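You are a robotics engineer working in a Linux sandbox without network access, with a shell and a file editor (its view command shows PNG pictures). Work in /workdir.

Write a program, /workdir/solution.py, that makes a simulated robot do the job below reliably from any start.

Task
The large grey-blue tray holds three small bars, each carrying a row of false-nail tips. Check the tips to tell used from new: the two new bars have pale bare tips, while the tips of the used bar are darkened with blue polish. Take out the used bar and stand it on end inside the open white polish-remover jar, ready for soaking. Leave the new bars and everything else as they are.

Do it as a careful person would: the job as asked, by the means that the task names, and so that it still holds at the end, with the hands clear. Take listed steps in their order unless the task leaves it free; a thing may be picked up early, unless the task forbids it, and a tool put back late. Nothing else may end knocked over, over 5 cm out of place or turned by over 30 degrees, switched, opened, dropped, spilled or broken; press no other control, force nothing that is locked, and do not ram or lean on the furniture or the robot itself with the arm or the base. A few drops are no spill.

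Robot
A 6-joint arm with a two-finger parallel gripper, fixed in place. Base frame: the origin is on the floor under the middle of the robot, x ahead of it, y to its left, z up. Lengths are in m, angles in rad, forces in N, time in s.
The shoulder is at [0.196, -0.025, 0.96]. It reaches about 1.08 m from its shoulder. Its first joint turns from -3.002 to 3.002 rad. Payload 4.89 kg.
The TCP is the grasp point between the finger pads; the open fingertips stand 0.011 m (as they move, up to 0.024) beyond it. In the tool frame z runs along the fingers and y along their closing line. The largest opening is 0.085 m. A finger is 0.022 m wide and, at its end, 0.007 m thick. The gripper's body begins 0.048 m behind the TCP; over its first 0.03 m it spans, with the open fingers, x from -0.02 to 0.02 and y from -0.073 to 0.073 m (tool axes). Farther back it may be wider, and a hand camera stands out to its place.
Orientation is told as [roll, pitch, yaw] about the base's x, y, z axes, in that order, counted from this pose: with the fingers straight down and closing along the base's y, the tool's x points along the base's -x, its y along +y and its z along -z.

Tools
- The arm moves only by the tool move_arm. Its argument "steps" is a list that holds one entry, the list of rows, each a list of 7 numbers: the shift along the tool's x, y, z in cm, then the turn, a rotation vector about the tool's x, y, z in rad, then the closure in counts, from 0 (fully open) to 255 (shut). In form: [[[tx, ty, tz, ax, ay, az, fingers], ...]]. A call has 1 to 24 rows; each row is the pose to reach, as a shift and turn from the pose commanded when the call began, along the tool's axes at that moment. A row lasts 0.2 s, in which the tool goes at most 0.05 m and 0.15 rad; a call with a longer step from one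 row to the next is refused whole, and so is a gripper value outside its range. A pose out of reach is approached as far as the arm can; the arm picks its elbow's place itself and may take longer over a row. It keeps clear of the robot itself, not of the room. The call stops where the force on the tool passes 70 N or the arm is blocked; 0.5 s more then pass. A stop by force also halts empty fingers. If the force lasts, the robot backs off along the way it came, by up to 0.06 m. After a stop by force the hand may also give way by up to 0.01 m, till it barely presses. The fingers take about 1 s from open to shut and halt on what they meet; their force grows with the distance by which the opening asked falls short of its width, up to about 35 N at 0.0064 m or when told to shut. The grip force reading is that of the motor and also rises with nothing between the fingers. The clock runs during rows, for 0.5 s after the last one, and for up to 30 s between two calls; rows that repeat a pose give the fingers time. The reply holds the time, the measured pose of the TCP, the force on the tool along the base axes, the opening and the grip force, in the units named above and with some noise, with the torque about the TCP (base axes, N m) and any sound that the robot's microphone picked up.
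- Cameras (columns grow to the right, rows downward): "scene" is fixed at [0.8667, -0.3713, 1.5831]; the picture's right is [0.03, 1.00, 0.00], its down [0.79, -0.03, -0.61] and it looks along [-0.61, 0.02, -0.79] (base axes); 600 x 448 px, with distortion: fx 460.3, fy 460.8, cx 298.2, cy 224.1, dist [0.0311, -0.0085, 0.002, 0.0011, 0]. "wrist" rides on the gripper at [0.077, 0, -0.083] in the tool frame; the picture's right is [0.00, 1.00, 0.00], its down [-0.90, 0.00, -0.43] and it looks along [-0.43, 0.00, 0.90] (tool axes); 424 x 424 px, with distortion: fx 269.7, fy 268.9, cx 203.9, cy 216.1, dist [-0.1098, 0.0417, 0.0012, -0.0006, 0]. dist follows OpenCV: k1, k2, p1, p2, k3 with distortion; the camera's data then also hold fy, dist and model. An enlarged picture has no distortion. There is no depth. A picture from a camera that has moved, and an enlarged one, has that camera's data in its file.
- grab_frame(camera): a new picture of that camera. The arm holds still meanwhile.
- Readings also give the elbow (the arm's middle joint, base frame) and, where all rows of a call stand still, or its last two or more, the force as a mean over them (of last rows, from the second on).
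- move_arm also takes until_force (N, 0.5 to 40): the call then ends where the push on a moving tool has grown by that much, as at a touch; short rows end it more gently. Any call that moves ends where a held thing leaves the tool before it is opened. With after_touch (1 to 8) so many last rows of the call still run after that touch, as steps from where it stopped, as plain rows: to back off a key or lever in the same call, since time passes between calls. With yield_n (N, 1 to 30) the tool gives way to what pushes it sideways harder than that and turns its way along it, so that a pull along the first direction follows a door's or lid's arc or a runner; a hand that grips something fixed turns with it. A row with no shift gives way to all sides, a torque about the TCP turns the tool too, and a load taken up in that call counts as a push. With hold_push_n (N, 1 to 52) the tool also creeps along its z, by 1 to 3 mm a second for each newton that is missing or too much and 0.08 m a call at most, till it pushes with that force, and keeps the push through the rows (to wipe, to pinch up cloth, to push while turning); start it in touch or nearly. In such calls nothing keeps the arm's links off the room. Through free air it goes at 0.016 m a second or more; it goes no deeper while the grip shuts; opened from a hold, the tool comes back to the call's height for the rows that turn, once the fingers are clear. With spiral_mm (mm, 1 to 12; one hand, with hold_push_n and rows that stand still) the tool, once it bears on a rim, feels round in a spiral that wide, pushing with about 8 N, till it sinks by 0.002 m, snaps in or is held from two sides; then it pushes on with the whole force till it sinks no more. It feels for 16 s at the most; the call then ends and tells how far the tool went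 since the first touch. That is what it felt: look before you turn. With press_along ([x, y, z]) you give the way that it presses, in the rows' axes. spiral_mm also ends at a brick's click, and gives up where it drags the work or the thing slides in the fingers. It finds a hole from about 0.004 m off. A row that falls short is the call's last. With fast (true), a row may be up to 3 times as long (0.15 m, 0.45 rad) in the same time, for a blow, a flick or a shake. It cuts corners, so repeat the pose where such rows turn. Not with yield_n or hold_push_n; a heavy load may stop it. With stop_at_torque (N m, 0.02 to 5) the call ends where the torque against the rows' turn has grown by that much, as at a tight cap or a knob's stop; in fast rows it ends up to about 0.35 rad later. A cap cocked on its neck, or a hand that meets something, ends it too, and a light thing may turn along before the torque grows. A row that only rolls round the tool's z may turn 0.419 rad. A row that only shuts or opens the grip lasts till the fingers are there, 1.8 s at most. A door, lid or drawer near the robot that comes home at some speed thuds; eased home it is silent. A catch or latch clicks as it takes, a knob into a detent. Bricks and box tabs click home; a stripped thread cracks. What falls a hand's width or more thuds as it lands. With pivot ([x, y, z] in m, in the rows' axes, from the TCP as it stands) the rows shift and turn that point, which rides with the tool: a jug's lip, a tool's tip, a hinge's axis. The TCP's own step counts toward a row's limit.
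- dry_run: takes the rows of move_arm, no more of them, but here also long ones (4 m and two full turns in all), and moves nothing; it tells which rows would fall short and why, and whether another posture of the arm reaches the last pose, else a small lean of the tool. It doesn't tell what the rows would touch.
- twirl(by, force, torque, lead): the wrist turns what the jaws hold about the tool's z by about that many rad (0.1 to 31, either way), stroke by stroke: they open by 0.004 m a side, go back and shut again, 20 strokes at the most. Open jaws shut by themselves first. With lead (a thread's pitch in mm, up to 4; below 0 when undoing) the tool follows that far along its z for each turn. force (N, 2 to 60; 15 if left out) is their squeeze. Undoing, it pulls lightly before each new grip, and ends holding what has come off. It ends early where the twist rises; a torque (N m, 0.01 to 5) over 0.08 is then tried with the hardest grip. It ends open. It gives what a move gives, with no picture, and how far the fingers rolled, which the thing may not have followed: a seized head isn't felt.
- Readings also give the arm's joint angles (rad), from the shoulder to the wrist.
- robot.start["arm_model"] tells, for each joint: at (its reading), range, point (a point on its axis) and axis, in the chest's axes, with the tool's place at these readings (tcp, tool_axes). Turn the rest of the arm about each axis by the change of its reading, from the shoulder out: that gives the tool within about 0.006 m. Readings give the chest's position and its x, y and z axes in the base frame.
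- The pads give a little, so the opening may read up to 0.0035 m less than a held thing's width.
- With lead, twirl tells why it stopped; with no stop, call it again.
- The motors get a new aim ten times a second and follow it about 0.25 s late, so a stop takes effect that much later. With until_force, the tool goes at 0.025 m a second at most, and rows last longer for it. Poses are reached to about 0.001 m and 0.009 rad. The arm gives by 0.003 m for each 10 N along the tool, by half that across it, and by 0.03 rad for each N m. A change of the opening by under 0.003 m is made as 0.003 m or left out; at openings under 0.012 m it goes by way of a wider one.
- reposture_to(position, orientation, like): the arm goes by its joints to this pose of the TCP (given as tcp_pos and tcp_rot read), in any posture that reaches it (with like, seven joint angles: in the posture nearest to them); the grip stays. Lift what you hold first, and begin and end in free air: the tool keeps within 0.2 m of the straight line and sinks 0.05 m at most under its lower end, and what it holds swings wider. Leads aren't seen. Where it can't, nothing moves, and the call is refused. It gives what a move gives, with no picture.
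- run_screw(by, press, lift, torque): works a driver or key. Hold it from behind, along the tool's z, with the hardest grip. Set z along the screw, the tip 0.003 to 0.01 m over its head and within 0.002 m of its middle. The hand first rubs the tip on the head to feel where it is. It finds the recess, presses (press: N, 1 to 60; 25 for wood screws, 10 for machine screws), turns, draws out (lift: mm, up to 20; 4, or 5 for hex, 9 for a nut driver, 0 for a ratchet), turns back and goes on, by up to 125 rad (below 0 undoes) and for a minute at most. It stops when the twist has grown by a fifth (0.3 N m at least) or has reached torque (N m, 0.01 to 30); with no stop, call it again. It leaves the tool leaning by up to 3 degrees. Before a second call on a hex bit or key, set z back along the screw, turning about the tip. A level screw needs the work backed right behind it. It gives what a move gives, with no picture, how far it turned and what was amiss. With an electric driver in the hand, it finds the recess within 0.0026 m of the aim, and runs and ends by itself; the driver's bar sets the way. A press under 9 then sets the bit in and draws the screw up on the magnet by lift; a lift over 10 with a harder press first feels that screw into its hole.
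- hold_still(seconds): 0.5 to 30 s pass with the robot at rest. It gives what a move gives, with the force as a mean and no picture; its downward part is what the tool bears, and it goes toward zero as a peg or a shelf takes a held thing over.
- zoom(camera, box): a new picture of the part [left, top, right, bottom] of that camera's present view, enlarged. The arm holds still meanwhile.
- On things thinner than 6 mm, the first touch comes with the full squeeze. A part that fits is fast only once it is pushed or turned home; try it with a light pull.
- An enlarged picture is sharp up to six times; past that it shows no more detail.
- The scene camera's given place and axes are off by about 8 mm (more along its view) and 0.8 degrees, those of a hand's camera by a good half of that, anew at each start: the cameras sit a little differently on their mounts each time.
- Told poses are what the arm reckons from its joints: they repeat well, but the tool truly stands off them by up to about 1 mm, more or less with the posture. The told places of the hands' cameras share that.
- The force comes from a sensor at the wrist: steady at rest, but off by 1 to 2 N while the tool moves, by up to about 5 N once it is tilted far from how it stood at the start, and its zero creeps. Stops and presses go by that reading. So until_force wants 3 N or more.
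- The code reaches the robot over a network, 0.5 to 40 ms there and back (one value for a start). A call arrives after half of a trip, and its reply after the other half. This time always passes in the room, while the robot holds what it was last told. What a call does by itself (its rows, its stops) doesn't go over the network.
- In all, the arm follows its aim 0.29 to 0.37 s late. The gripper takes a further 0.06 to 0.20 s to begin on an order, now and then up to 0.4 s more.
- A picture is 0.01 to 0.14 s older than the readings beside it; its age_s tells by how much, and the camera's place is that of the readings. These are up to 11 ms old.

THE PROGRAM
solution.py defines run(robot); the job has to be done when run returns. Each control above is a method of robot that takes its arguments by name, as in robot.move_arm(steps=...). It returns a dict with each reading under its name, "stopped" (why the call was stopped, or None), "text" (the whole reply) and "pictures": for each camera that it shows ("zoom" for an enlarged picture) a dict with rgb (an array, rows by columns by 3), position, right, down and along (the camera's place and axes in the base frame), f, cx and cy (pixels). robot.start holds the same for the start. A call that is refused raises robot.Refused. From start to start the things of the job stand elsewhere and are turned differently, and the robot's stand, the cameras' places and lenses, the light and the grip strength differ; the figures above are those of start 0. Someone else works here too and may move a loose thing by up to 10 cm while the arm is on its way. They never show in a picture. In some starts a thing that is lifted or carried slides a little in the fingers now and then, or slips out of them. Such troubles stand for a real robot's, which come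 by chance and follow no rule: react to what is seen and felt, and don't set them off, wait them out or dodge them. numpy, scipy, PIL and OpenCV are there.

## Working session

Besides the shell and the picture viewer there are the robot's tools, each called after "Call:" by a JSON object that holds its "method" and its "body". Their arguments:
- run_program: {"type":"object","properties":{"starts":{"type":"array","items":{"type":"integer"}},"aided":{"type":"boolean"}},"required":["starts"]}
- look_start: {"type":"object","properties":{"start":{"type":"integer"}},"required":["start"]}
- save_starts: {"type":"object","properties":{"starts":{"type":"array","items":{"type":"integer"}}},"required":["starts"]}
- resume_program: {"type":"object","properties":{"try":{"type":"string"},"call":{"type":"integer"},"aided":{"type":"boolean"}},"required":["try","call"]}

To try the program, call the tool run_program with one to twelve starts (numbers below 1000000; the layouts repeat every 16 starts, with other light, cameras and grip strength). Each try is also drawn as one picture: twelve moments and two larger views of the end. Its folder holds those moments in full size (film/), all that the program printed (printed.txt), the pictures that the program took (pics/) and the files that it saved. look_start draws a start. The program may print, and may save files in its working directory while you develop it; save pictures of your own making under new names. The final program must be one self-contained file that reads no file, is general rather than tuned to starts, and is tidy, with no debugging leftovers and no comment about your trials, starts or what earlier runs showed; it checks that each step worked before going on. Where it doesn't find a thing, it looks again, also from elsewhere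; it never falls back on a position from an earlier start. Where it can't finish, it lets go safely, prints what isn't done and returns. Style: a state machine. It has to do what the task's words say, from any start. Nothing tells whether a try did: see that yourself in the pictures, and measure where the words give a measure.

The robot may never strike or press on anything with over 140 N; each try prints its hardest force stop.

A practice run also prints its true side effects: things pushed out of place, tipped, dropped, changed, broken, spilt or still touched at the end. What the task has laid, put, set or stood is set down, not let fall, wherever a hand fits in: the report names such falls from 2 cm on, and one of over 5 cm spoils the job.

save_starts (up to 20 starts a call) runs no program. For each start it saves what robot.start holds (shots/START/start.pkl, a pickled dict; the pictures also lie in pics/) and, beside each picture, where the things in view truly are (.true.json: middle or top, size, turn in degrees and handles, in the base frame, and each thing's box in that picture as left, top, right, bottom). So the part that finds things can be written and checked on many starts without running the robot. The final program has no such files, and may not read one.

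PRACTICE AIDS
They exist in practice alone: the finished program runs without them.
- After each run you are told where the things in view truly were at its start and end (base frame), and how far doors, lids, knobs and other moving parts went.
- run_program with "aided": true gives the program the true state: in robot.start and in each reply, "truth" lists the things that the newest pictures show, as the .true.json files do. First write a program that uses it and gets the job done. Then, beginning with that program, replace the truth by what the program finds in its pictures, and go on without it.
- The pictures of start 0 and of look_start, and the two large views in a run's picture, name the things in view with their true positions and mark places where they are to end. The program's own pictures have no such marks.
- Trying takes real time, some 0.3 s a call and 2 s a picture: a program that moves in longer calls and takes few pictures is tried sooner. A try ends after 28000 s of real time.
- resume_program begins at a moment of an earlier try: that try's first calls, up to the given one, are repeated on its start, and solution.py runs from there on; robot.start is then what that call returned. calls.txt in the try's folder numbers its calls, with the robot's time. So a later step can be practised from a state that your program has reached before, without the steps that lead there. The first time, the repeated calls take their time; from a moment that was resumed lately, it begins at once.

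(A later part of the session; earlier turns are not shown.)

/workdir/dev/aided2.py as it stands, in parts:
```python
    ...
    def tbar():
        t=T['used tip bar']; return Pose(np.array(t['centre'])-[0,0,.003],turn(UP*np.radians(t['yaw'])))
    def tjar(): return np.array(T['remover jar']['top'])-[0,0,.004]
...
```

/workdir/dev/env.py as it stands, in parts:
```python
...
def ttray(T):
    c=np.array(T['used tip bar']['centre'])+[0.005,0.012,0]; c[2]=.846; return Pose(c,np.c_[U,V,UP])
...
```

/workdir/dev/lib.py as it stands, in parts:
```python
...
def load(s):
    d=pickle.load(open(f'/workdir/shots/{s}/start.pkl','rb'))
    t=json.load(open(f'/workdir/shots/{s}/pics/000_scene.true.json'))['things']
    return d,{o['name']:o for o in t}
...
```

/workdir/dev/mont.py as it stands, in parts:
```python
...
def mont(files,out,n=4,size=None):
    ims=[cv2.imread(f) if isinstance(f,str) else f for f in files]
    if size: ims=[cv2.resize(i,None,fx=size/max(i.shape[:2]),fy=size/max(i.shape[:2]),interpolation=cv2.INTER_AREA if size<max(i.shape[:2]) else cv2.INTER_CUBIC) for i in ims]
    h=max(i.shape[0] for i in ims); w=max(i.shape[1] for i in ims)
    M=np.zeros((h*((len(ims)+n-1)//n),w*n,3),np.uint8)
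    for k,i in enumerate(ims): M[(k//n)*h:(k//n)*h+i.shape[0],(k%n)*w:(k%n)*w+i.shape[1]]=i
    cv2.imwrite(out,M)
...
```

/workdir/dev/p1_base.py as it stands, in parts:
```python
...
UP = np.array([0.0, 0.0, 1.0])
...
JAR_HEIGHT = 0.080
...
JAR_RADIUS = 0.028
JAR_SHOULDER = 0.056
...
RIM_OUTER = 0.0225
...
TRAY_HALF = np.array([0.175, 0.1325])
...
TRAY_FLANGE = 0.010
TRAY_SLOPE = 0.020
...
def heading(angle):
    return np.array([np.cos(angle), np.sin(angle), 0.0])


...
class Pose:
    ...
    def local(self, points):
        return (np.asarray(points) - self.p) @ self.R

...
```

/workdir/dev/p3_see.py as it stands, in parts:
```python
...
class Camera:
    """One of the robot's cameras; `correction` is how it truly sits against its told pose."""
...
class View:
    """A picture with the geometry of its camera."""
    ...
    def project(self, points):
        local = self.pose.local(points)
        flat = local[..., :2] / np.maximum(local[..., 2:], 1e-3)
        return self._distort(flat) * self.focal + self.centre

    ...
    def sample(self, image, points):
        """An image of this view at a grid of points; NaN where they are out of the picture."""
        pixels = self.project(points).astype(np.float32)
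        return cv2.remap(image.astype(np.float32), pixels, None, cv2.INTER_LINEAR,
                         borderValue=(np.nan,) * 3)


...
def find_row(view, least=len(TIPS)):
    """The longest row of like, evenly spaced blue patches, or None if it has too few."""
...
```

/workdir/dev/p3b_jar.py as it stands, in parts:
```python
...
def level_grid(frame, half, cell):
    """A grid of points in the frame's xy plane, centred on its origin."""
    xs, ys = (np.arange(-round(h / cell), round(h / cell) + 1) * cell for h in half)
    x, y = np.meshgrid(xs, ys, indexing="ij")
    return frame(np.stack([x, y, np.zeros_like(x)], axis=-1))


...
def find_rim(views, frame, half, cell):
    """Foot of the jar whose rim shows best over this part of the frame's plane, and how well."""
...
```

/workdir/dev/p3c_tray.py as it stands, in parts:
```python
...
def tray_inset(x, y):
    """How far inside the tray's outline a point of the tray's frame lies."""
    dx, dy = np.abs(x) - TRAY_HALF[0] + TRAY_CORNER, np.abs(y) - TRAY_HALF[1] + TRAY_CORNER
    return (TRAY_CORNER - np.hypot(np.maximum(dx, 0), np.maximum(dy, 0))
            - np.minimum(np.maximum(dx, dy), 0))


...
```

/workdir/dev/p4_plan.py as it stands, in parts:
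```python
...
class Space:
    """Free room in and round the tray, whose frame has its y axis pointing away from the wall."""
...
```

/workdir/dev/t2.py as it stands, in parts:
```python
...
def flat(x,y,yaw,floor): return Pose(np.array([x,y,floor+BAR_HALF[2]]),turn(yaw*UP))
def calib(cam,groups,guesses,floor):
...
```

```bash
cd /workdir/dev; for f in lib.py mont.py show.py data.py env.py t2.py t3.py t4.py t8.py t12.py t14.py aided2.py; do echo "#### $f"; cat $f; done
```

```text
#### lib.py
import pickle,json,numpy as np,cv2
from scipy.spatial.transform import Rotation as Rot
def load(s):
    d=pickle.load(open(f'/workdir/shots/{s}/start.pkl','rb'))
    t=json.load(open(f'/workdir/shots/{s}/pics/000_scene.true.json'))['things']
    return d,{o['name']:o for o in t}
U=np.array([1,-1,0])/2**.5; V=np.array([1,1,0])/2**.5
def tray_of(t):
    c=np.array(t['used tip bar']['centre'])+[0.005,0.012,0]; c[2]=0; return c
def KD(p):
    K=np.array([[p['f'],0,p['cx']],[0,p.get('fy',p['f']),p['cy']],[0,0,1.]]); return K,np.array(p.get('dist',np.zeros(5)),float)
def Rc(p): return np.array([p['right'],p['down'],p['along']],float).T
def proj(p,X):
    K,D=KD(p); Y=(np.atleast_2d(X)-p['position'])@Rc(p)
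    return cv2.projectPoints(Y.astype(float),np.zeros(3),np.zeros(3),K,D)[0][:,0]
def ray(p,uv):
    K,D=KD(p); n=cv2.undistortPoints(np.atleast_2d(np.array(uv,float))[:,None],K,D)[:,0]
    r=np.c_[n,np.ones(len(n))]@Rc(p).T; return r/np.linalg.norm(r,axis=1)[:,None]
def hit(p,uv,z):
    r=ray(p,uv); return np.array(p['position'])+r*((z-p['position'][2])/r[:,2])[:,None]
#### mont.py
import sys,cv2,numpy as np
def mont(files,out,n=4,size=None):
    ims=[cv2.imread(f) if isinstance(f,str) else f for f in files]
    if size: ims=[cv2.resize(i,None,fx=size/max(i.shape[:2]),fy=size/max(i.shape[:2]),interpolation=cv2.INTER_AREA if size<max(i.shape[:2]) else cv2.INTER_CUBIC) for i in ims]
    h=max(i.shape[0] for i in ims); w=max(i.shape[1] for i in ims)
    M=np.zeros((h*((len(ims)+n-1)//n),w*n,3),np.uint8)
    for k,i in enumerate(ims): M[(k//n)*h:(k//n)*h+i.shape[0],(k%n)*w:(k%n)*w+i.shape[1]]=i
    cv2.imwrite(out,M)
if __name__=='__main__': mont(sys.argv[4:],sys.argv[1],int(sys.argv[2]),int(sys.argv[3]) or None)
#### show.py
import sys,pickle,cv2,re
from mont import mont
def show(run,pat,n=6,size=320,out='/tmp/a.png'):
    ims=[]
    for r in run.split(','):
      for tag,o,a,T in pickle.load(open(f'/workdir/runs/{r}/log.pkl','rb')):
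        if re.search(pat,tag):
            for k,p in o['pictures'].items():
                im=p['rgb'][...,::-1].copy(); cv2.putText(im,r.split('start')[-1]+' '+tag,(4,20),0,.7,(0,0,255),2); ims.append(im)
    mont(ims,out,n,size)
if __name__=='__main__': show(sys.argv[1],sys.argv[2],int(sys.argv[3]),int(sys.argv[4]))
#### data.py
import pickle,numpy as np
RUNS={0:'006_start0',1:'005_start1',2:'006_start2',3:'006_start3',4:'009_start4',5:'006_start5',6:'009_start6',7:'006_start7',8:'009_start8',9:'006_start9',10:'009_start10',11:'009_start11',12:'009_start12',13:'009_start13',14:'006_start14',15:'009_start15'}
def log(s): return pickle.load(open(f'/workdir/runs/{RUNS[s]}/log.pkl','rb'))
def pic(o): return list(o['pictures'].values())[0]
#### env.py
import os
from data import *
for f in ('p1_base','p2_arm','p3_see','p3b_jar','p3c_tray','p3d_clutter','p4_plan'): exec(open(os.path.dirname(os.path.abspath(__file__))+f'/{f}.py').read())
from mont import mont
U=np.array([1,-1,0])/2**.5; V=np.array([1,1,0])/2**.5
def tbar(T):
    t=T['used tip bar']; return Pose(np.array(t['centre'])-[0,0,.003],turn(UP*np.radians(t['yaw'])))
def tjar(T): return np.array(T['remover jar']['top'])-[0,0,.004]
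def ttray(T):
    c=np.array(T['used tip bar']['centre'])+[0.005,0.012,0]; c[2]=.846; return Pose(c,np.c_[U,V,UP])
np.set_printoptions(precision=4,suppress=True,linewidth=200)
#### t2.py
from env import *
def flat(x,y,yaw,floor): return Pose(np.array([x,y,floor+BAR_HALF[2]]),turn(yaw*UP))
def calib(cam,groups,guesses,floor):
    def res(x):
        cam.correction=Pose(x[:3],turn(x[3:6]))
        out=[x[:3]/.004,x[3:6]/.008]
        for rows,g in zip(groups,x[7:].reshape(-1,3)):
            for r in rows:
                off=r.misfit(flat(*g,x[6]))[0]; out+=[(off-off.mean(0)).ravel()/.00015,off.mean(0)/.0005]
        return np.concatenate(out)
    r=least_squares(res,np.r_[np.zeros(6),floor,np.ravel(guesses)],x_scale=.01,loss='soft_l1'); res(r.x)
    return r
if __name__=='__main__':
  for s in range(16):
    cam=Camera(None,'wrist'); L=log(s); b=tbar(L[0][3]); rows=[];tags=[]
    for tag,o,a,T in L[1:]:
        if tag in('view0bar','view1bar','view2bar','view3bar','abovebar','near') and np.linalg.norm(tbar(T).p-b.p)<.002:
            r=find_row(View(pic(o),cam))
            if r: rows.append(r); tags.append(tag)
        if tag=='near': break
    for n in (4,5,6):
        r=calib(cam,[rows[:n]],[[*b.p[:2],.785]],.846); x=r.x
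        bar=flat(*x[7:10],x[6])
        print(s,n,np.round(x[:6]*1e3,1),'floor %.1f'%(1e3*(x[6]-.846)),np.round((x[7:9]-b.p[:2])*1e3,1),'%.1f'%np.degrees(x[9]),'rms',np.round([1e3*np.sqrt((q.misfit(bar)[0]**2).sum(1).mean()) for q in rows],2),'size',np.round([q.misfit(bar)[1].mean() for q in rows],3))
#### t3.py
from t2 import *
def fit(rows,guess,ks=.012,so=.00012):
    def pose(x): return guess*Pose(x[:3],turn([0,x[3],x[4]]))
    def res(x):
        out=[[x[5]/.01]]
        for r in rows:
            off,size=r.misfit(pose(x),scale=1.05+x[5]); out+=[off.ravel()/so,size/ks]
        return np.concatenate(out)
    r=least_squares(res,np.zeros(6),x_scale=.01,loss='soft_l1'); return pose(r.x),r
for s in range(16):
    cam=Camera(None,'wrist'); L=log(s); b=tbar(L[0][3]); rows=[];tags=[]
    for tag,o,a,T in L[1:]:
        if tag in('view0bar','view1bar','view2bar','view3bar','abovebar') and np.linalg.norm(tbar(T).p-b.p)<.002:
            r=find_row(View(pic(o),cam))
            if r: rows.append(r); tags.append(tag)
        if tag=='near': break
    r=calib(cam,[rows],[[*b.p[:2],.785]],.846)
    for tag,o,a,T in L[1:]:
        tool=Pose(a[0],a[1])
        if tag=='shut': held=tool.inverse()*tbar(T)
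        if tag in('lift','up','upbar','hoverbar') and a[2]>.02:
            row=find_row(View(pic(o),cam))
            if not row: continue
            P,r=fit([row],tool*held); t=T['used tip bar']
            d=P.R[:,0]*np.sign(P.R[2,0]); 
            print(s,'%8s'%tag,'err(tool)',np.round(1e3*(P([0,0,.003])-t['centre'])@tool.R,1),'tilt %.1f'%np.degrees(np.arccos(P.R[2,2])),'true',t['tilt'],t.get('foot_top_z'),'side %.1f'%np.degrees(d@tool.R[:,1]),'cost %.1f'%r.cost,'k %.3f'%r.x[5])
#### t4.py
from t2 import *
def setup(s):
    cam=Camera(None,'wrist'); L=log(s); b=tbar(L[0][3]); rows=[]
    for tag,o,a,T in L[1:]:
        if tag in('view0bar','view1bar','view2bar','view3bar','abovebar') and np.linalg.norm(tbar(T).p-b.p)<.002:
            r=find_row(View(pic(o),cam))
            if r: rows.append(r)
        if tag=='near': break
    r=calib(cam,[rows],[[*b.p[:2],.785]],.846)
    return cam,L,r.x[6]
def level_grid(frame,half,cell):
    xs,ys=[np.arange(-round(h/cell),round(h/cell)+1)*cell for h in half]
    X,Y=np.meshgrid(xs,ys,indexing='ij')
    return frame(np.stack([X,Y,0*X],-1))
if __name__=='__main__':
  ims=[]
  for s in range(0,16,2):
    cam,L,floor=setup(s)
    for tag,o,a,T in L[1:]:
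        if tag in 'view0 view1 view2 view3 view3jar up upjar hoverjar'.split() and 'remover jar' in T:
            v=View(pic(o),cam); j=tjar(T); j[2]=floor+.08
            im=np.nan_to_num(v.sample(v.rgb,level_grid(Pose(j,np.eye(3)),(.03,.03),.00025)))[...,::-1].astype(np.uint8).copy()
            for r in(RIM_INNER,RIM_OUTER):
                for t in np.linspace(0,6.28,24): cv2.circle(im,(int(120.5+r/.00025*np.cos(t)),int(120.5+r/.00025*np.sin(t))),1,(0,0,255),-1)
            cv2.putText(im,f'{s} {tag}',(4,14),0,.5,(0,255,255),1); ims.append(im)
  mont(ims,'/tmp/a.png',8)
#### t8.py
from t4 import *
import time
ims=[];ms=[]
for s in range(16):
    cam,L,floor=setup(s); tray=ttray(L[0][3]); tray.p[2]=floor
    vs=[View(pic(o),cam) for tag,o,a,_ in L if tag in 'view0 view1 view2 view3'.split()]
    jar=find_rim(vs,tray,TRAY_HALF-.04,.001)[0]; t0=time.time()
    h=carve(vs,tray,jar,tbar(L[0][3]))
    im=cv2.applyColorMap(np.clip(h*2550,0,255).astype(np.uint8),cv2.COLORMAP_TURBO); im=cv2.resize(im,None,fx=2,fy=2,interpolation=cv2.INTER_NEAREST)
    P=lambda u,v:(int((v+.16)*1000+1),int((u+.2)*1000+1))
    out=[]
    for u,v,a,b,z in [(-.123,.076,.015,.025,.05),(-.127,-.052,.01,.01,.074),(.095,.058,.046,.013,.018),(.095,-.052,.046,.013,.018),(.005,-.012,.013,.046,0)]:
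        cv2.rectangle(im,P(u-a,v-b),P(u+a,v+b),(255,255,255)); m=(abs(Space.X-u)<a-.002)&(abs(Space.Y-v)<b-.002); out.append(np.round(np.percentile(h[m],[10,50,100])*1e3))
    cv2.circle(im,P(*tray.local(jar)[:2]),28,(255,255,255)); ims.append(im); print(s,*out[:4],'%.1f'%(time.time()-t0))
    if s in(2,5,8,10):
        for v in vs:
            m=pic({'pictures':{0:{'rgb':v.rgb}}})['rgb'][...,::-1].astype(np.uint8).copy(); m[unlike_tray(v,tray)>0,2]=255; ms.append(m)
mont(ims,'/tmp/a.png',6); mont(ms,'/tmp/b.png',4)
#### t12.py
from env import *
import json,lib
def start(s):
    st=pickle.load(open(f'/workdir/shots/{s}/start.pkl','rb')); return st,ttray(log(s%16)[0][3])
if __name__=='__main__':
  rows=[]
  for s in list(range(16))+list(range(100,180)):
    st,tray=start(s); q=tray.local(st['tcp_pos']); b=tray.local(Kinematics(st).base); c=tray.local(st['pictures']['scene']['position'])
    rows.append((q[1],s,q,st['joint angles'][0],b,c,np.abs(st['tcp_rot']).max()))
  for r in sorted(rows,key=lambda r:r[0]):
    if r[0]<0.0 : print(r[1],np.round(r[2],3),r[3],np.round(r[4][:2],2),np.round(r[5],2),r[6])
  Q=np.array([r[2] for r in rows]); print(Q.min(0),Q.max(0)); C=np.array([r[5] for r in rows]); print(C.min(0),C.max(0))
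  mont([f'../shots/{s}/pics/000_scene.png' for s in range(100,180)],'/tmp/a.png',10,200)
#### t14.py
from t12 import *
rng=np.random.default_rng(0); ims=[]
for s in range(100,180):
    st,tray=start(s); b=tray([.005,-.012,.015]); out=[]
    for c in('scene','wrist'):
        v=View(st['pictures'][c],Camera(None,c)); boxes=spot_polish(v); q=v.project(b)
        out.append([k for k,bx in enumerate(boxes) if (bx[0]<q).all() and (q<bx[1]).all()])
    v=View(st['pictures']['scene'],Camera(None,'s'))
    p=v.pose.p+(b-v.pose.p)*(1+.015*rng.normal())-.015*UP
    T,score=find_tray([v],Pose(p,np.eye(3)),.14,np.radians(np.arange(0,180,3)),.004); T,pale=facing_room(v,T)
    err=tray.local(T.p)*1e3; ang=np.degrees(np.arctan2((tray.R.T@T.R)[1,0],(tray.R.T@T.R)[0,0]))
    flag=not out[0] or out[0][0]>1 or np.abs(err).max()>25 or abs(ang)>4 or score<.11 or min(pale)>.6*max(pale)
    if flag: print(s,out,np.round(err),round(ang),'%.3f'%score,np.round(pale)); im=st['pictures']['scene']['rgb'][...,::-1].copy(); cv2.putText(im,str(s),(4,30),0,1,(0,0,255),2); ims.append(im)
mont(ims,'/tmp/a.png',4,480)
#### aided2.py
import pickle
def dbg(*a):
    with open('dbg.txt','a') as f: print(*a,file=f)
U=np.array([1,-1,0])/2**.5; V=np.array([1,1,0])/2**.5
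CAMERA_MOUNT=Pose(CAMERA_PLACE,np.column_stack([[0,1,0],[-np.cos(CAMERA_PITCH),0,-np.sin(CAMERA_PITCH)],[-np.sin(CAMERA_PITCH),0,np.cos(CAMERA_PITCH)]]))
def view_pose(eye,aim,top):
    along=unit(aim-eye); down=-unit(top-along*(top@along))
    cam=Pose(eye,np.column_stack([np.cross(down,along),down,along])@turn([-0.15,0,0]))
    return cam*CAMERA_MOUNT.inverse()
def clutter_truth():
    h=np.zeros_like(Space.X)
    for u,v,a,b,z in [(-.123,.076,.015,.025,.05),(-.127,-.052,.01,.01,.074),(.095,.058,.046,.013,.018),(.095,-.052,.046,.013,.018)]:
        h[(abs(Space.X-u)<a+.002)&(abs(Space.Y-v)<b+.002)]=z
    return h
def run(robot):
    log=[]
    try: run2(robot,log)
    finally: pickle.dump(log,open('log.pkl','wb'))
def run2(robot,log):
    a=Arm(robot); K=a.kinematics; T={}
    def upd(o):
        for x in o.get('truth',[]): T[x['name']]=x
    upd(robot.start); log.append(('start',robot.start,None,dict(T)))
    c=np.array(T['used tip bar']['centre'])+[0.005,0.012,0]; c[2]=.846
    tray=Pose(c,np.c_[U,V,UP])
    def tbar():
        t=T['used tip bar']; return Pose(np.array(t['centre'])-[0,0,.003],turn(UP*np.radians(t['yaw'])))
    def tjar(): return np.array(T['remover jar']['top'])-[0,0,.004]
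    def shot(tag,cam='wrist',pts=None):
        if pts is None: o=robot.grab_frame(camera=cam)
        else:
            p=robot.start['pictures']['scene']
            P,f,cc,sz=(Pose(p['position'],np.c_[p['right'],p['down'],p['along']]),p['f'],[p['cx'],p['cy']],[600,448]) if cam=='scene' else (a.pose*CAMERA_MOUNT,265,[204,216],[424,424])
            Y=P.local(pts); q=np.clip(Y[:,:2]/Y[:,2:]*f+cc,0,sz)
            try: o=robot.zoom(camera=cam,box=[*map(int,q.min(0)),*map(int,q.max(0))])
            except robot.Refused as e: print(tag,e); return
        upd(o); log.append((tag,o,(a.pose.p,a.pose.R,a.opening),dict(T)))
    jarpts=lambda: tjar()+[[x,y,z] for x in(-.028,.028) for y in (-.028,.028) for z in (.04,.09)]
    barpts=lambda b: b(BOX_CORNERS*[1.15,1.5,2.5])
    def state(tag):
        b=T['used tip bar']; dbg(tag,'open %.4f'%a.opening,'stop',a.stopped and a.stopped[:70],'bar',np.round(tray.local(b['centre']),3),'intool',np.round(a.pose.local(b['centre']),3),b['yaw'],b['tilt'],b['size'],'jar',np.round(tray.local(tjar())[:2],3) if 'remover jar' in T else None)
    shot('scenebar','scene',tbar().p+[[x,y,z] for x in(-.06,.06) for y in (-.06,.06) for z in (0,.02)])
    q=tray.local(a.pose.p)
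    if q[1]<-0.08:
        assert a.move(Pose(tray([q[0]-.025,q[1]+.1,q[2]]),a.pose.R)); assert a.move(Pose(tray([q[0]-.025,.03,q[2]]),a.pose.R))
    sp=Space(tray,K)
    for k,(eye,top) in enumerate([((0,.15,.31),V),((-.03,.29,.21),V),((-.2,.21,.23),unit(V-U)),((-.22,.04,.27),-U),((-.12,-.08,.29),-V),((.045,-.07,.28),-V)]):
        P=view_pose(tray(eye),tray([0,0,.01]),top); print('view',np.round(tray.local(P.p),3),round(sp.arm_clearance(P),3),round(K.roll(P),2),round(min(sp.arm_clearance(q) for q in K.between(a.pose,P,np.linspace(0,1,12))),3))
        if sp.arm_clearance(P)<.012: continue
        assert a.move(P); shot(f'view{k}'); shot(f'view{k}bar',pts=barpts(tbar()))
```

View /workdir/start0/pics/000_scene.png

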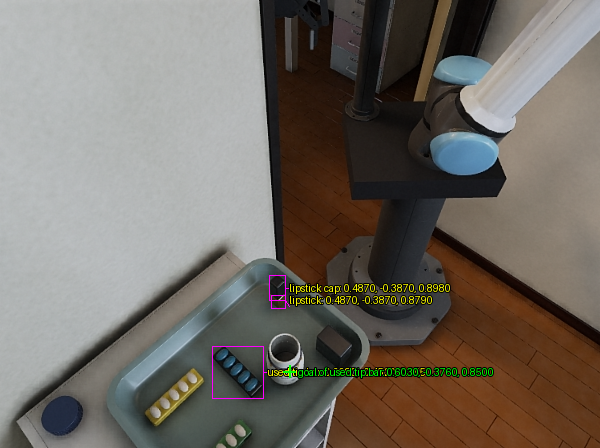

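```bash
cd /workdir/dev; ls ../runs; python3 show.py 010_start16,010_start21,010_start24 '^view\d$' 6 320
```

```text
002_start15
003_start11
004_start4
005_start0
005_start1
006_start0
006_start13
006_start14
006_start2
006_start3
006_start5
006_start7
006_start9
007_start13
008_start13
009_start10
009_start11
009_start12
009_start13
009_start15
009_start4
009_start6
009_start8
010_start16
010_start17
010_start21
010_start22
010_start23
010_start24
010_start27
010_start30
015_start159
```

View /tmp/a.png

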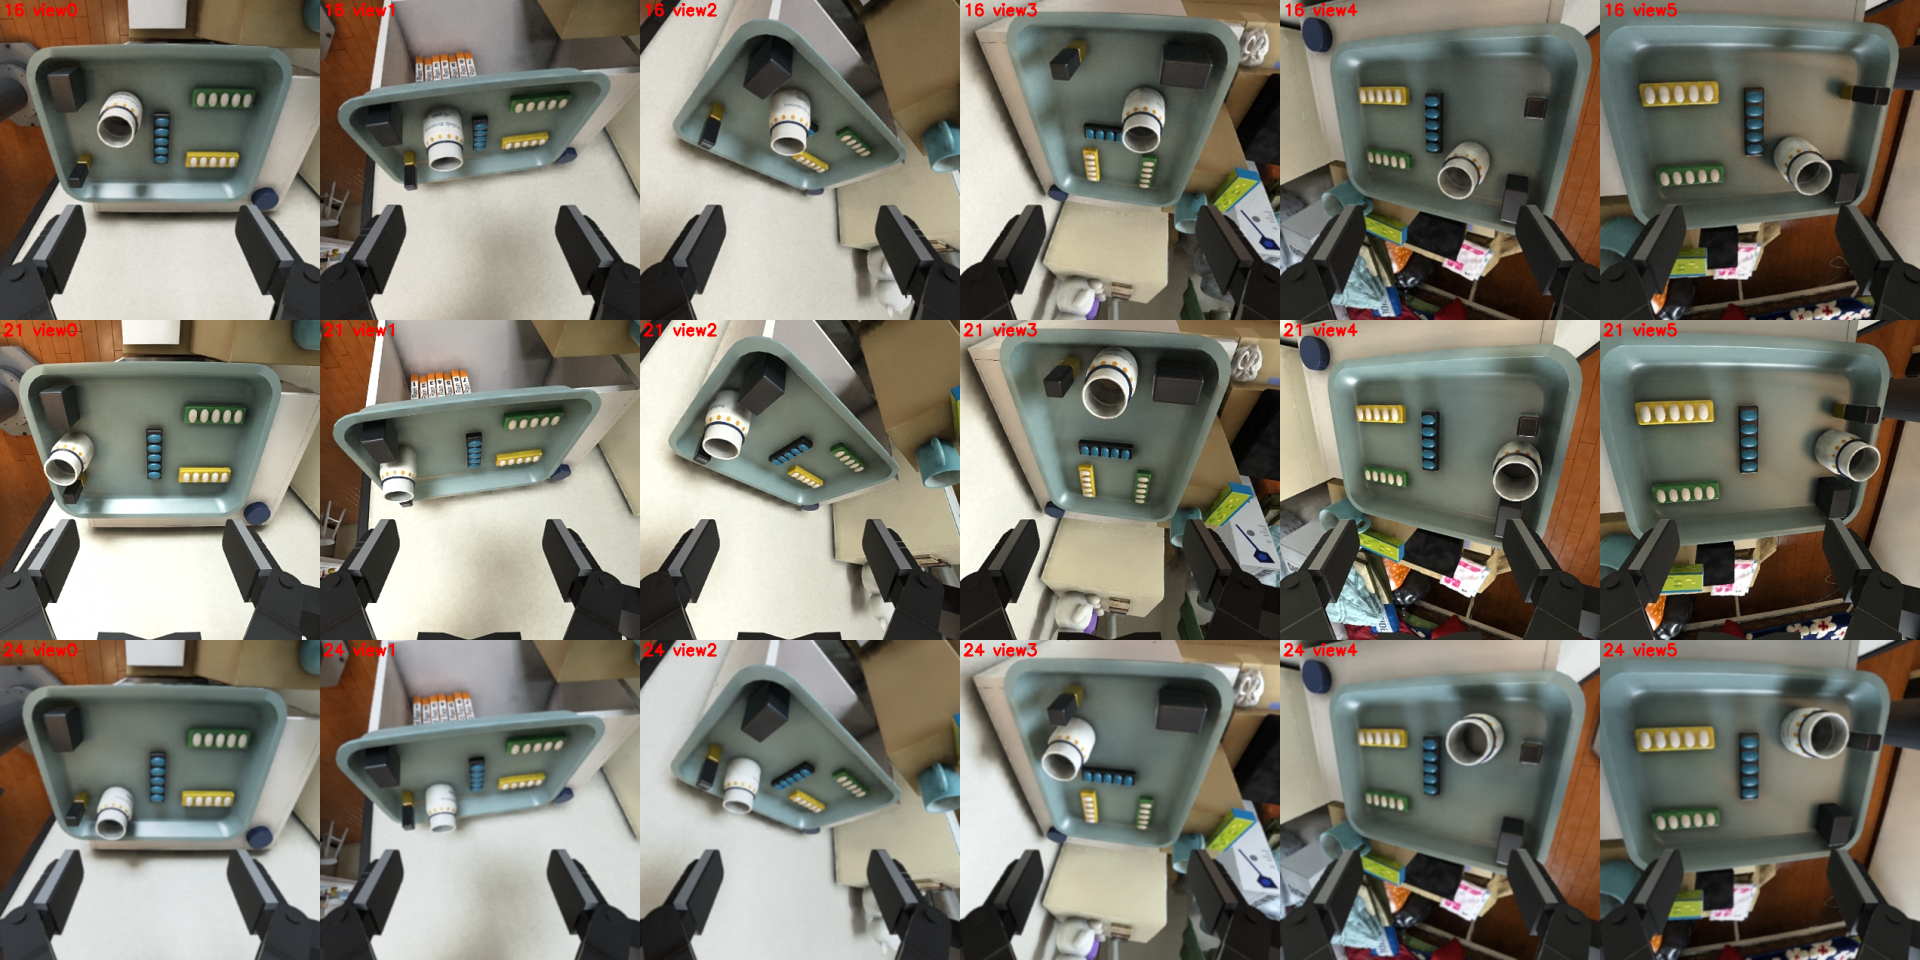

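```bash
cd /workdir/dev; cat > p3d_clutter.py <<'EOF'
# ---------------------------------------------------------------- everything else in the tray

def disc(width):
    return cv2.getStructuringElement(cv2.MORPH_ELLIPSE, (width, width))


def silhouette(view, points):
    mask = np.zeros(view.rgb.shape[:2], np.uint8)
    hull = cv2.convexHull(np.round(np.clip(view.project(points), -2000, 2000)).astype(np.int32))
    return cv2.fillConvexPoly(mask, hull, 1)


def thing_mask(view, tray, known):
    """1 where a thing shows, 0 on bare tray, NaN where one of the known bodies is in the way.

    Things have sharp outlines; shadows and glare have soft ones.
    """
    hidden = np.max([silhouette(view, body) for body in known], axis=0)
    floor = np.nanmedian(view.sample(view.rgb, level_grid(tray, TRAY_HALF - 0.04, 0.004)), axis=(0, 1))
    tone = np.log(view.rgb / floor + 0.15)
    smooth = cv2.GaussianBlur(tone, (0, 0), 0.9)
    detail = cv2.GaussianBlur((smooth - cv2.GaussianBlur(tone, (0, 0), 2.5)) ** 2, (0, 0), 1.2)
    edges = (detail.sum(axis=2) > 0.06 ** 2).astype(np.uint8)
    off_colour = (smooth.mean(axis=2) < -0.35) | (smooth[..., 1] - smooth[..., 0] < -0.045)
    mask = edges | (off_colour & cv2.morphologyEx(edges, cv2.MORPH_CLOSE, disc(37)))
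    unsure = cv2.dilate(hidden, disc(13))
    mask = cv2.morphologyEx(mask & ~unsure, cv2.MORPH_CLOSE, disc(9))
    mask = cv2.erode(mask | unsure, disc(7))
    return np.where(unsure, np.nan, mask)


def carve(views, tray, jar, bar):
    """Heights, on the grid of Space, of the things that the views agree on, jar and bar aside."""
    levels = np.arange(0.003, 0.1, 0.004)
    ground = tray(np.stack([Space.X, Space.Y, np.zeros_like(Space.X)], axis=-1))
    known = [[jar + radius * heading(angle) + z * UP for angle in np.linspace(0, 2 * np.pi, 24)
              for radius, z in ((JAR_RADIUS, 0), (JAR_RADIUS, JAR_SHOULDER), (RIM_OUTER, JAR_HEIGHT))],
             bar(np.vstack([BOX_CORNERS, TIP_TOPS]))]
    seen = np.array([[view.sample(mask, ground + z * UP) for z in levels]
                     for view in views for mask in [thing_mask(view, tray, known)]])
    solid = ~np.any(seen < 0.5, axis=0) & (np.sum(seen >= 0.5, axis=0) >= 2)
    votes = np.cumsum(solid - 0.4, axis=0)
    height = np.where(votes.max(axis=0) > 0, levels[votes.argmax(axis=0)] + 0.002, 0)
    height[tray_inset(Space.X, Space.Y) < TRAY_FLANGE + 0.8 * TRAY_SLOPE] = 0
    return ndimage.grey_opening(height, 4)
EOF
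cat > t20.py <<'EOF'
from t2 import *
import time,sys
def load6(r):
    L=pickle.load(open(f'/workdir/runs/{r}/log.pkl','rb')); cam=Camera(None,'wrist'); b=tbar(L[0][3])
    rows=[find_row(View(pic(o),cam)) for tag,o,a,T in L if tag.startswith('view') and tag.endswith('bar')]
    x=calib(cam,[[q for q in rows if q]],[[*b.p[:2],.785]],.846).x
    tray=ttray(L[0][3]); tray.p[2]=x[6]
    vs=[View(pic(o),cam) for tag,o,a,_ in L if tag.startswith('view') and len(tag)==5]
    return cam,L,tray,flat(*x[7:10],x[6]),vs,rows
def draw(h,tray,jar):
    im=cv2.applyColorMap(np.clip(h*2550,0,255).astype(np.uint8),cv2.COLORMAP_TURBO); im=cv2.resize(im,None,fx=2,fy=2,interpolation=cv2.INTER_NEAREST)
    P=lambda u,v:(int((v+.16)*1000+1),int((u+.2)*1000+1))
    out=[]
    for u,v,a,b,z in [(-.123,.076,.015,.025,.05),(-.127,-.052,.01,.01,.074),(.095,.058,.046,.013,.018),(.095,-.052,.046,.013,.018),(.005,-.012,.013,.046,0)]:
        cv2.rectangle(im,P(u-a,v-b),P(u+a,v+b),(255,255,255)); m=(abs(Space.X-u)<a-.002)&(abs(Space.Y-v)<b-.002); out.append(np.round(np.percentile(h[m],[10,50,100])*1e3))
    cv2.circle(im,P(*tray.local(jar)[:2]),28,(255,255,255)); return im,out
if __name__=='__main__':
  ims=[];ms=[]
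  for s in (16,17,21,22,24,27,30):
    cam,L,tray,bar,vs,rows=load6(f'010_start{s}')
    jar,sc=find_rim(vs,tray,TRAY_HALF-.04,.001)[:2]; t0=time.time()
    h=carve(vs,tray,jar,bar); im,out=draw(h,tray,jar); ims.append(im)
    print(s,[int(bool(r)) for r in rows],'floor %.4f'%tray.p[2],np.round((bar.p-tbar(L[0][3]).p)*1e3,1),np.round((jar-tjar(L[0][3]))*1e3,1),*out[:4],'%.1f'%(time.time()-t0))
    if s in(16,21,24):
        for v in vs:
            known = [[jar + radius * heading(angle) + z * UP for angle in np.linspace(0, 2 * np.pi, 24)
              for radius, z in ((JAR_RADIUS, 0), (JAR_RADIUS, JAR_SHOULDER), (RIM_OUTER, JAR_HEIGHT))],
             bar(np.vstack([BOX_CORNERS, TIP_TOPS]))]
            m=v.rgb[...,::-1].astype(np.uint8).copy(); k=thing_mask(v,tray,known); m[k>0,2]=255; m[np.isnan(k),0]=255; ms.append(m)
  mont(ims,'/tmp/a.png',4); mont(ms,'/tmp/b.png',6,320)
EOF
python3 t20.py
```

```text
16 [1, 1, 0, 0, 1, 1] floor 0.8461 [-0.1 -0.4  0.1] [-0.6  0.3  0.1] [53. 61. 85.] [81. 81. 89.] [17. 21. 25.] [21. 25. 33.] 0.4
17 [1, 1, 1, 1, 1, 1] floor 0.8453 [ 0.1  0.5 -0.7] [-0.3  0.5 -0.7] [53. 61. 89.] [77. 81. 85.] [17. 21. 25.] [21. 25. 33.] 0.4
21 [1, 1, 1, 1, 1, 1] floor 0.8445 [-0.8  0.9 -1.5] [-0.6  0.8 -1.5] [ 57.  65. 101.] [77. 81. 89.] [17. 21. 25.] [21. 25. 29.] 0.4
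22 [1, 1, 1, 1, 1, 1] floor 0.8454 [ 0.1  0.5 -0.6] [ 1.   0.2 -0.6] [ 53.  65. 101.] [77. 81. 85.] [17. 21. 25.] [21. 25. 33.] 0.3
24 [1, 1, 1, 1, 1, 1] floor 0.8461 [0.9 0.4 0.1] [ 1.  -0.1  0.1] [49. 57. 65.] [77. 81. 81.] [13. 21. 25.] [21. 25. 29.] 0.4Traceback (most recent call last):
  File "/workdir/dev/t20.py", line 23, in <module>
    print(s,[int(bool(r)) for r in rows],'floor %.4f'%tray.p[2],np.round((bar.p-tbar(L[0][3]).p)*1e3,1),np.round((jar-tjar(L[0][3]))*1e3,1),*out[:4],'%.1f'%(time.time()-t0))
                                                                                                                      ~~~~^^^^^^^^^
  File "/workdir/dev/env.py", line 8, in tjar
    def tjar(T): return np.array(T['remover jar']['top'])-[0,0,.004]
                                 ~^^^^^^^^^^^^^^^
KeyError: 'remover jar'
```

View /tmp/a.png

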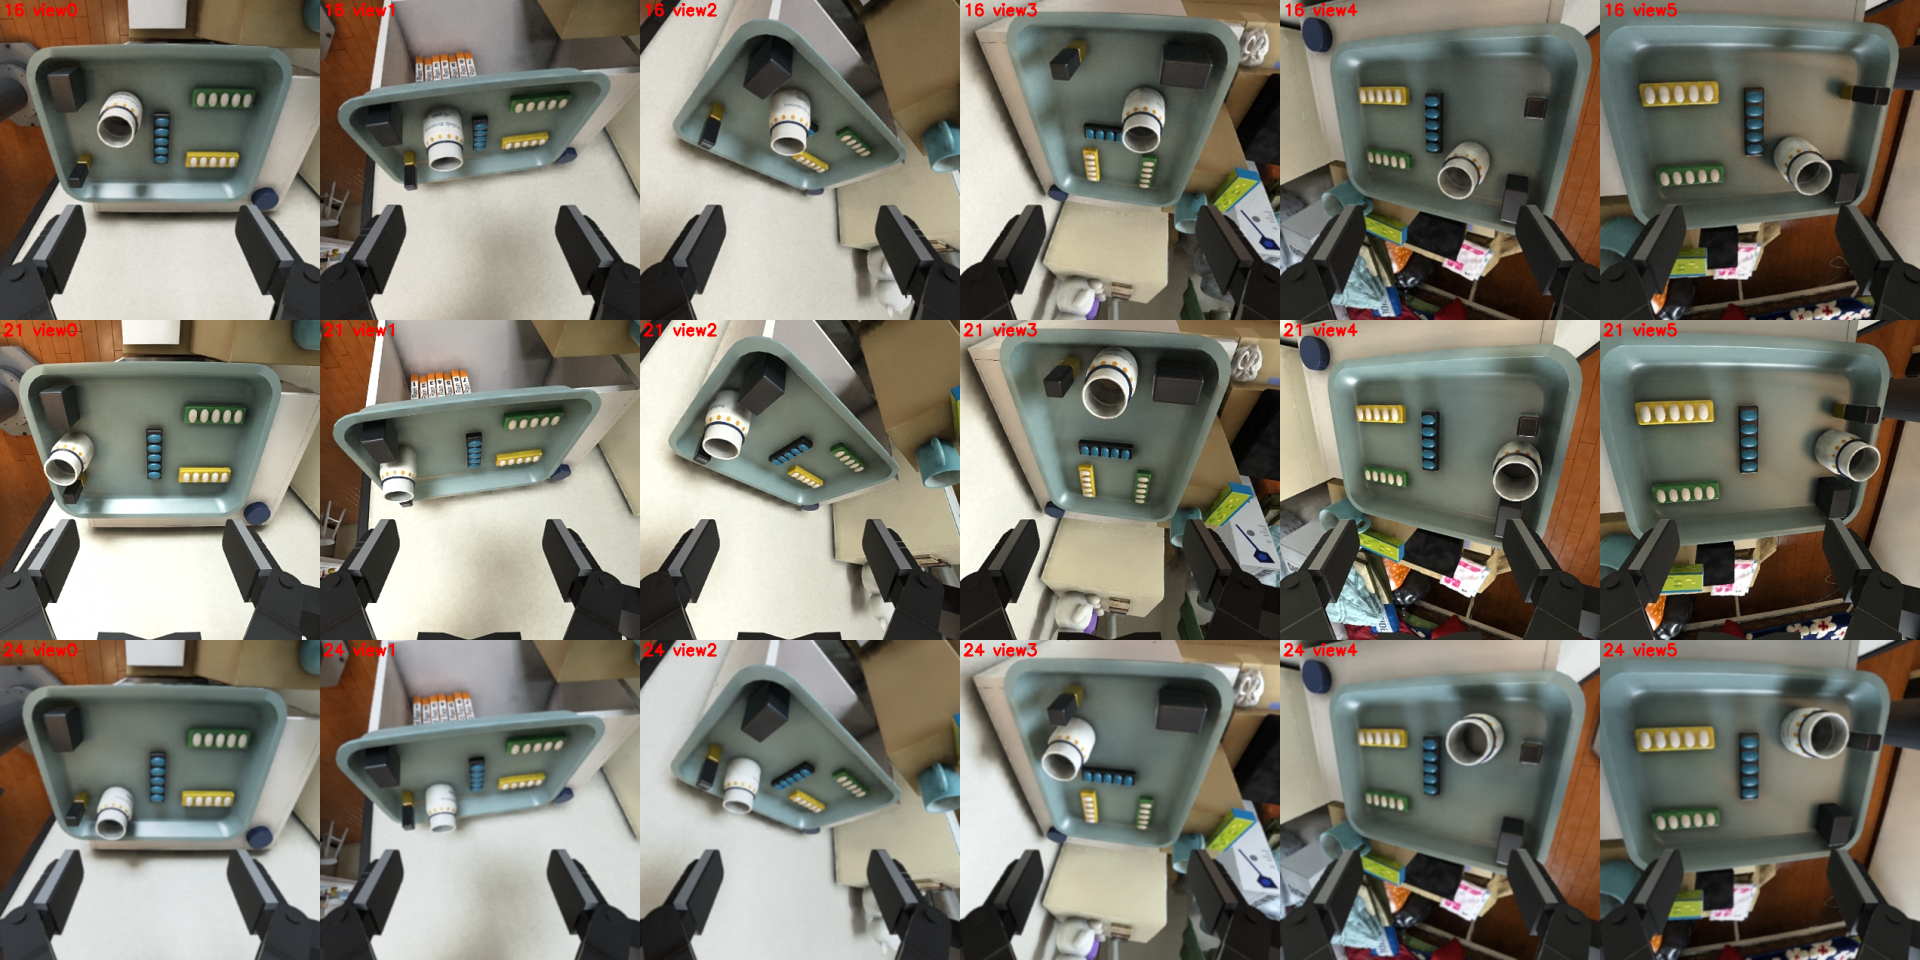

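View /tmp/b.png

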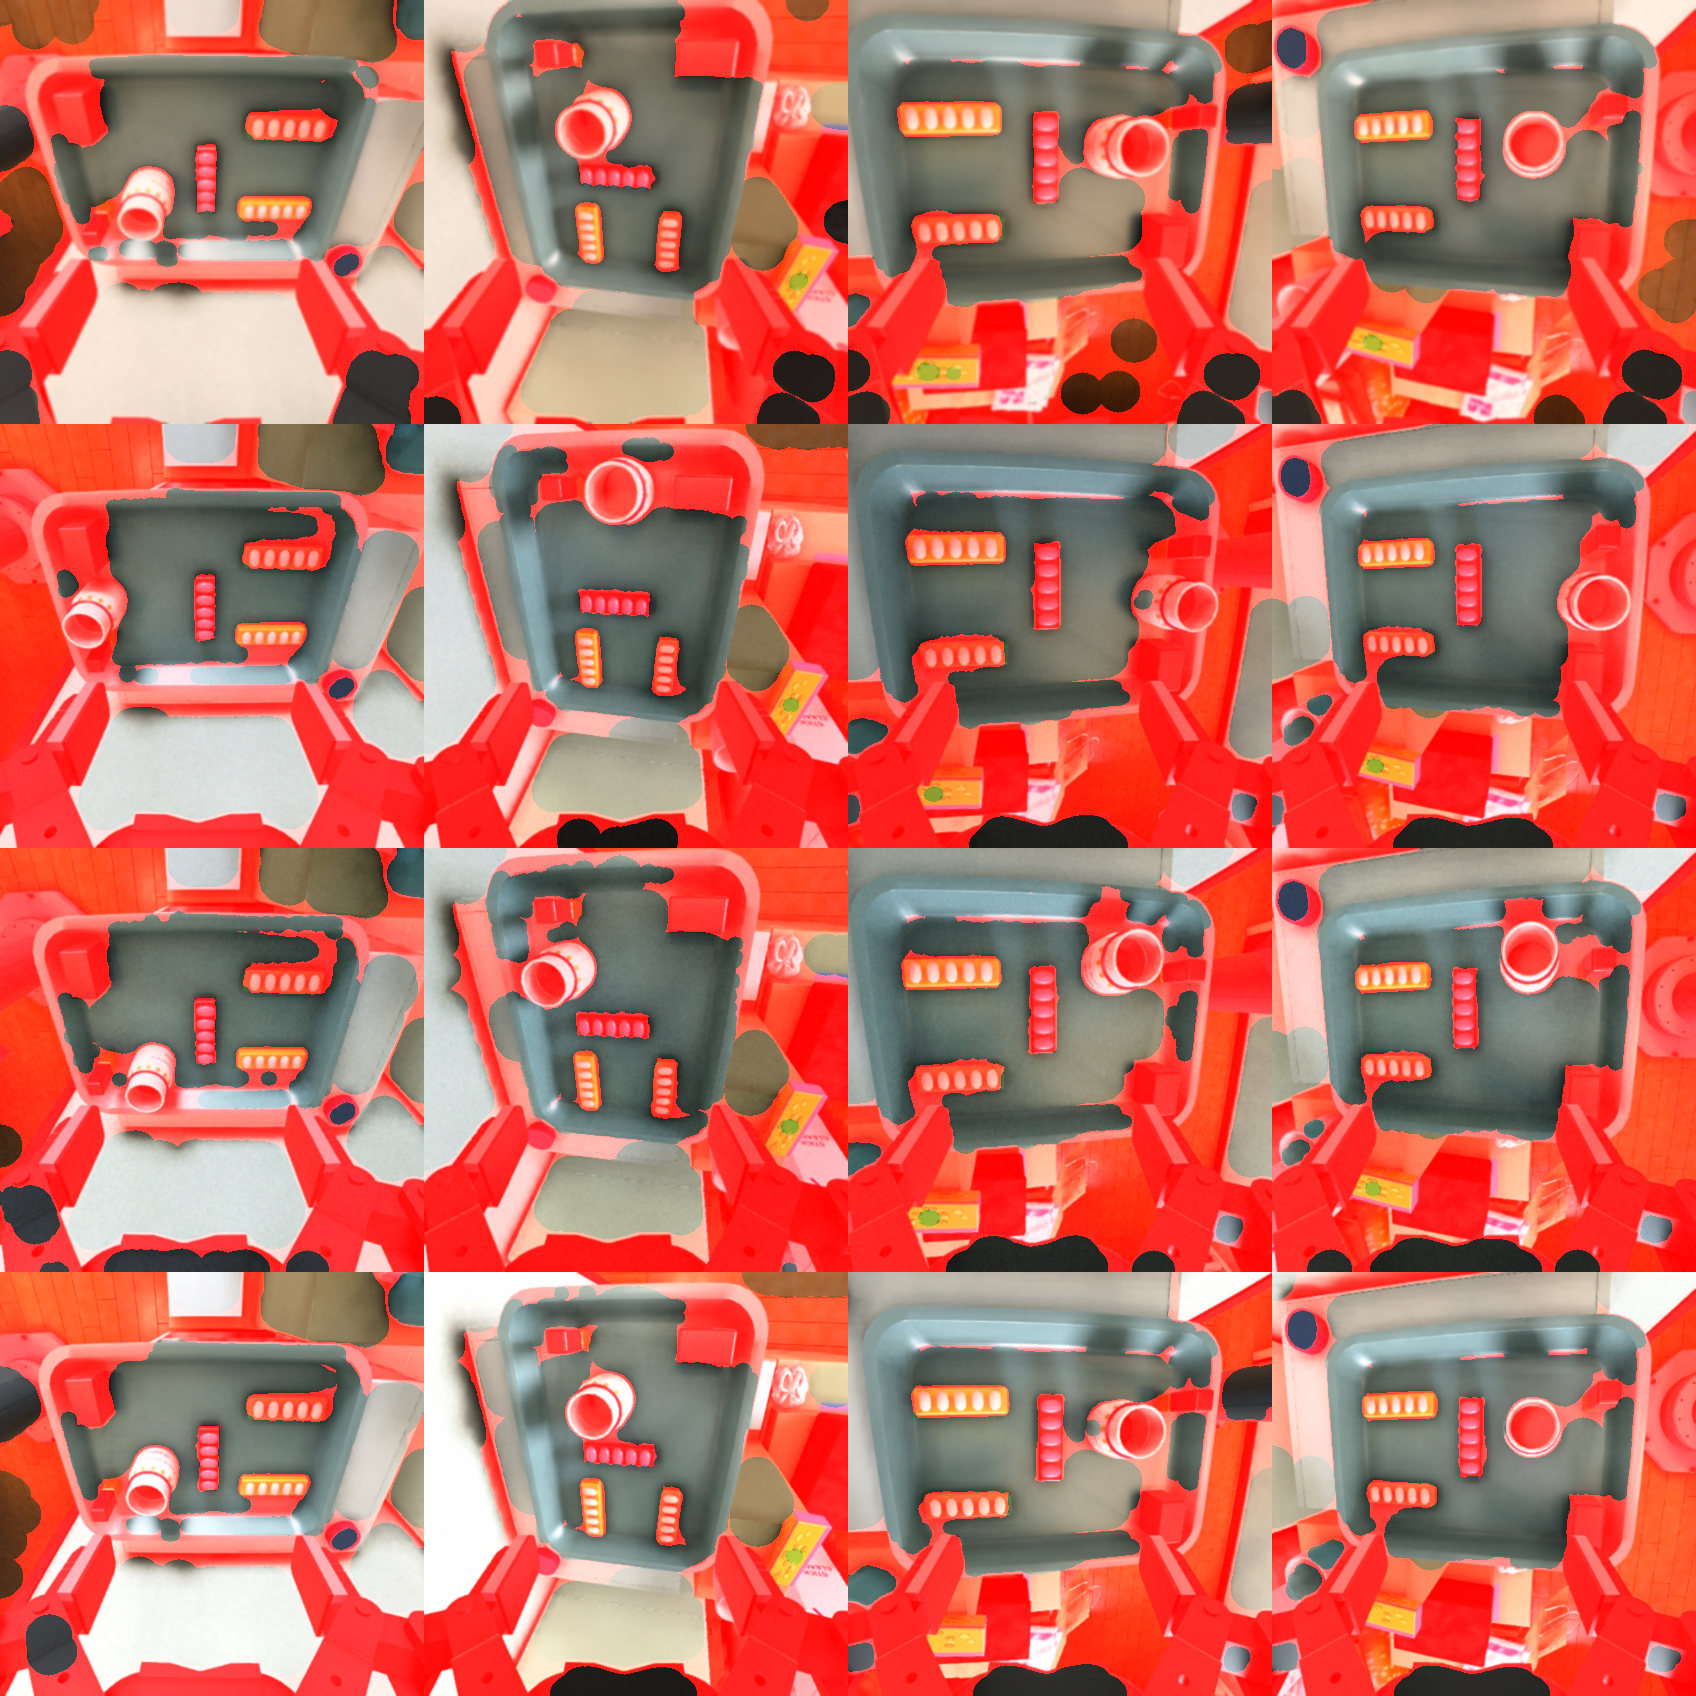

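```bash
cd /workdir/dev; sed -i 's/jar-tjar(L\[0\]\[3\])/jar-tjar(L[-1][3])/' t20.py; python3 t20.py
```

```text
16 [1, 1, 0, 0, 1, 1] floor 0.8461 [-0.1 -0.4  0.1] [-0.6  0.3  0.1] [53. 61. 85.] [81. 81. 89.] [17. 21. 25.] [21. 25. 33.] 0.4
17 [1, 1, 1, 1, 1, 1] floor 0.8453 [ 0.1  0.5 -0.7] [-0.3  0.5 -0.7] [53. 61. 89.] [77. 81. 85.] [17. 21. 25.] [21. 25. 33.] 0.4
21 [1, 1, 1, 1, 1, 1] floor 0.8445 [-0.8  0.9 -1.5] [-0.6  0.8 -1.5] [ 57.  65. 101.] [77. 81. 89.] [17. 21. 25.] [21. 25. 29.] 0.4
22 [1, 1, 1, 1, 1, 1] floor 0.8454 [ 0.1  0.5 -0.6] [ 1.   0.2 -0.6] [ 53.  65. 101.] [77. 81. 85.] [17. 21. 25.] [21. 25. 33.] 0.4
24 [1, 1, 1, 1, 1, 1] floor 0.8461 [0.9 0.4 0.1] [ 1.  -0.1  0.1] [49. 57. 65.] [77. 81. 81.] [13. 21. 25.] [21. 25. 29.] 0.3
27 [1, 1, 1, 1, 1, 1] floor 0.8448 [ 0.   1.5 -1.2] [-0.3  1.2 -1.2] [53. 61. 81.] [77. 81. 85.] [13. 21. 25.] [21. 25. 29.] 0.3
30 [1, 1, 0, 1, 1, 1] floor 0.8455 [ 0.5  0.7 -0.5] [ 0.2  0.2 -0.5] [53. 61. 89.] [77. 85. 85.] [13. 21. 25.] [21. 25. 33.] 0.3
```

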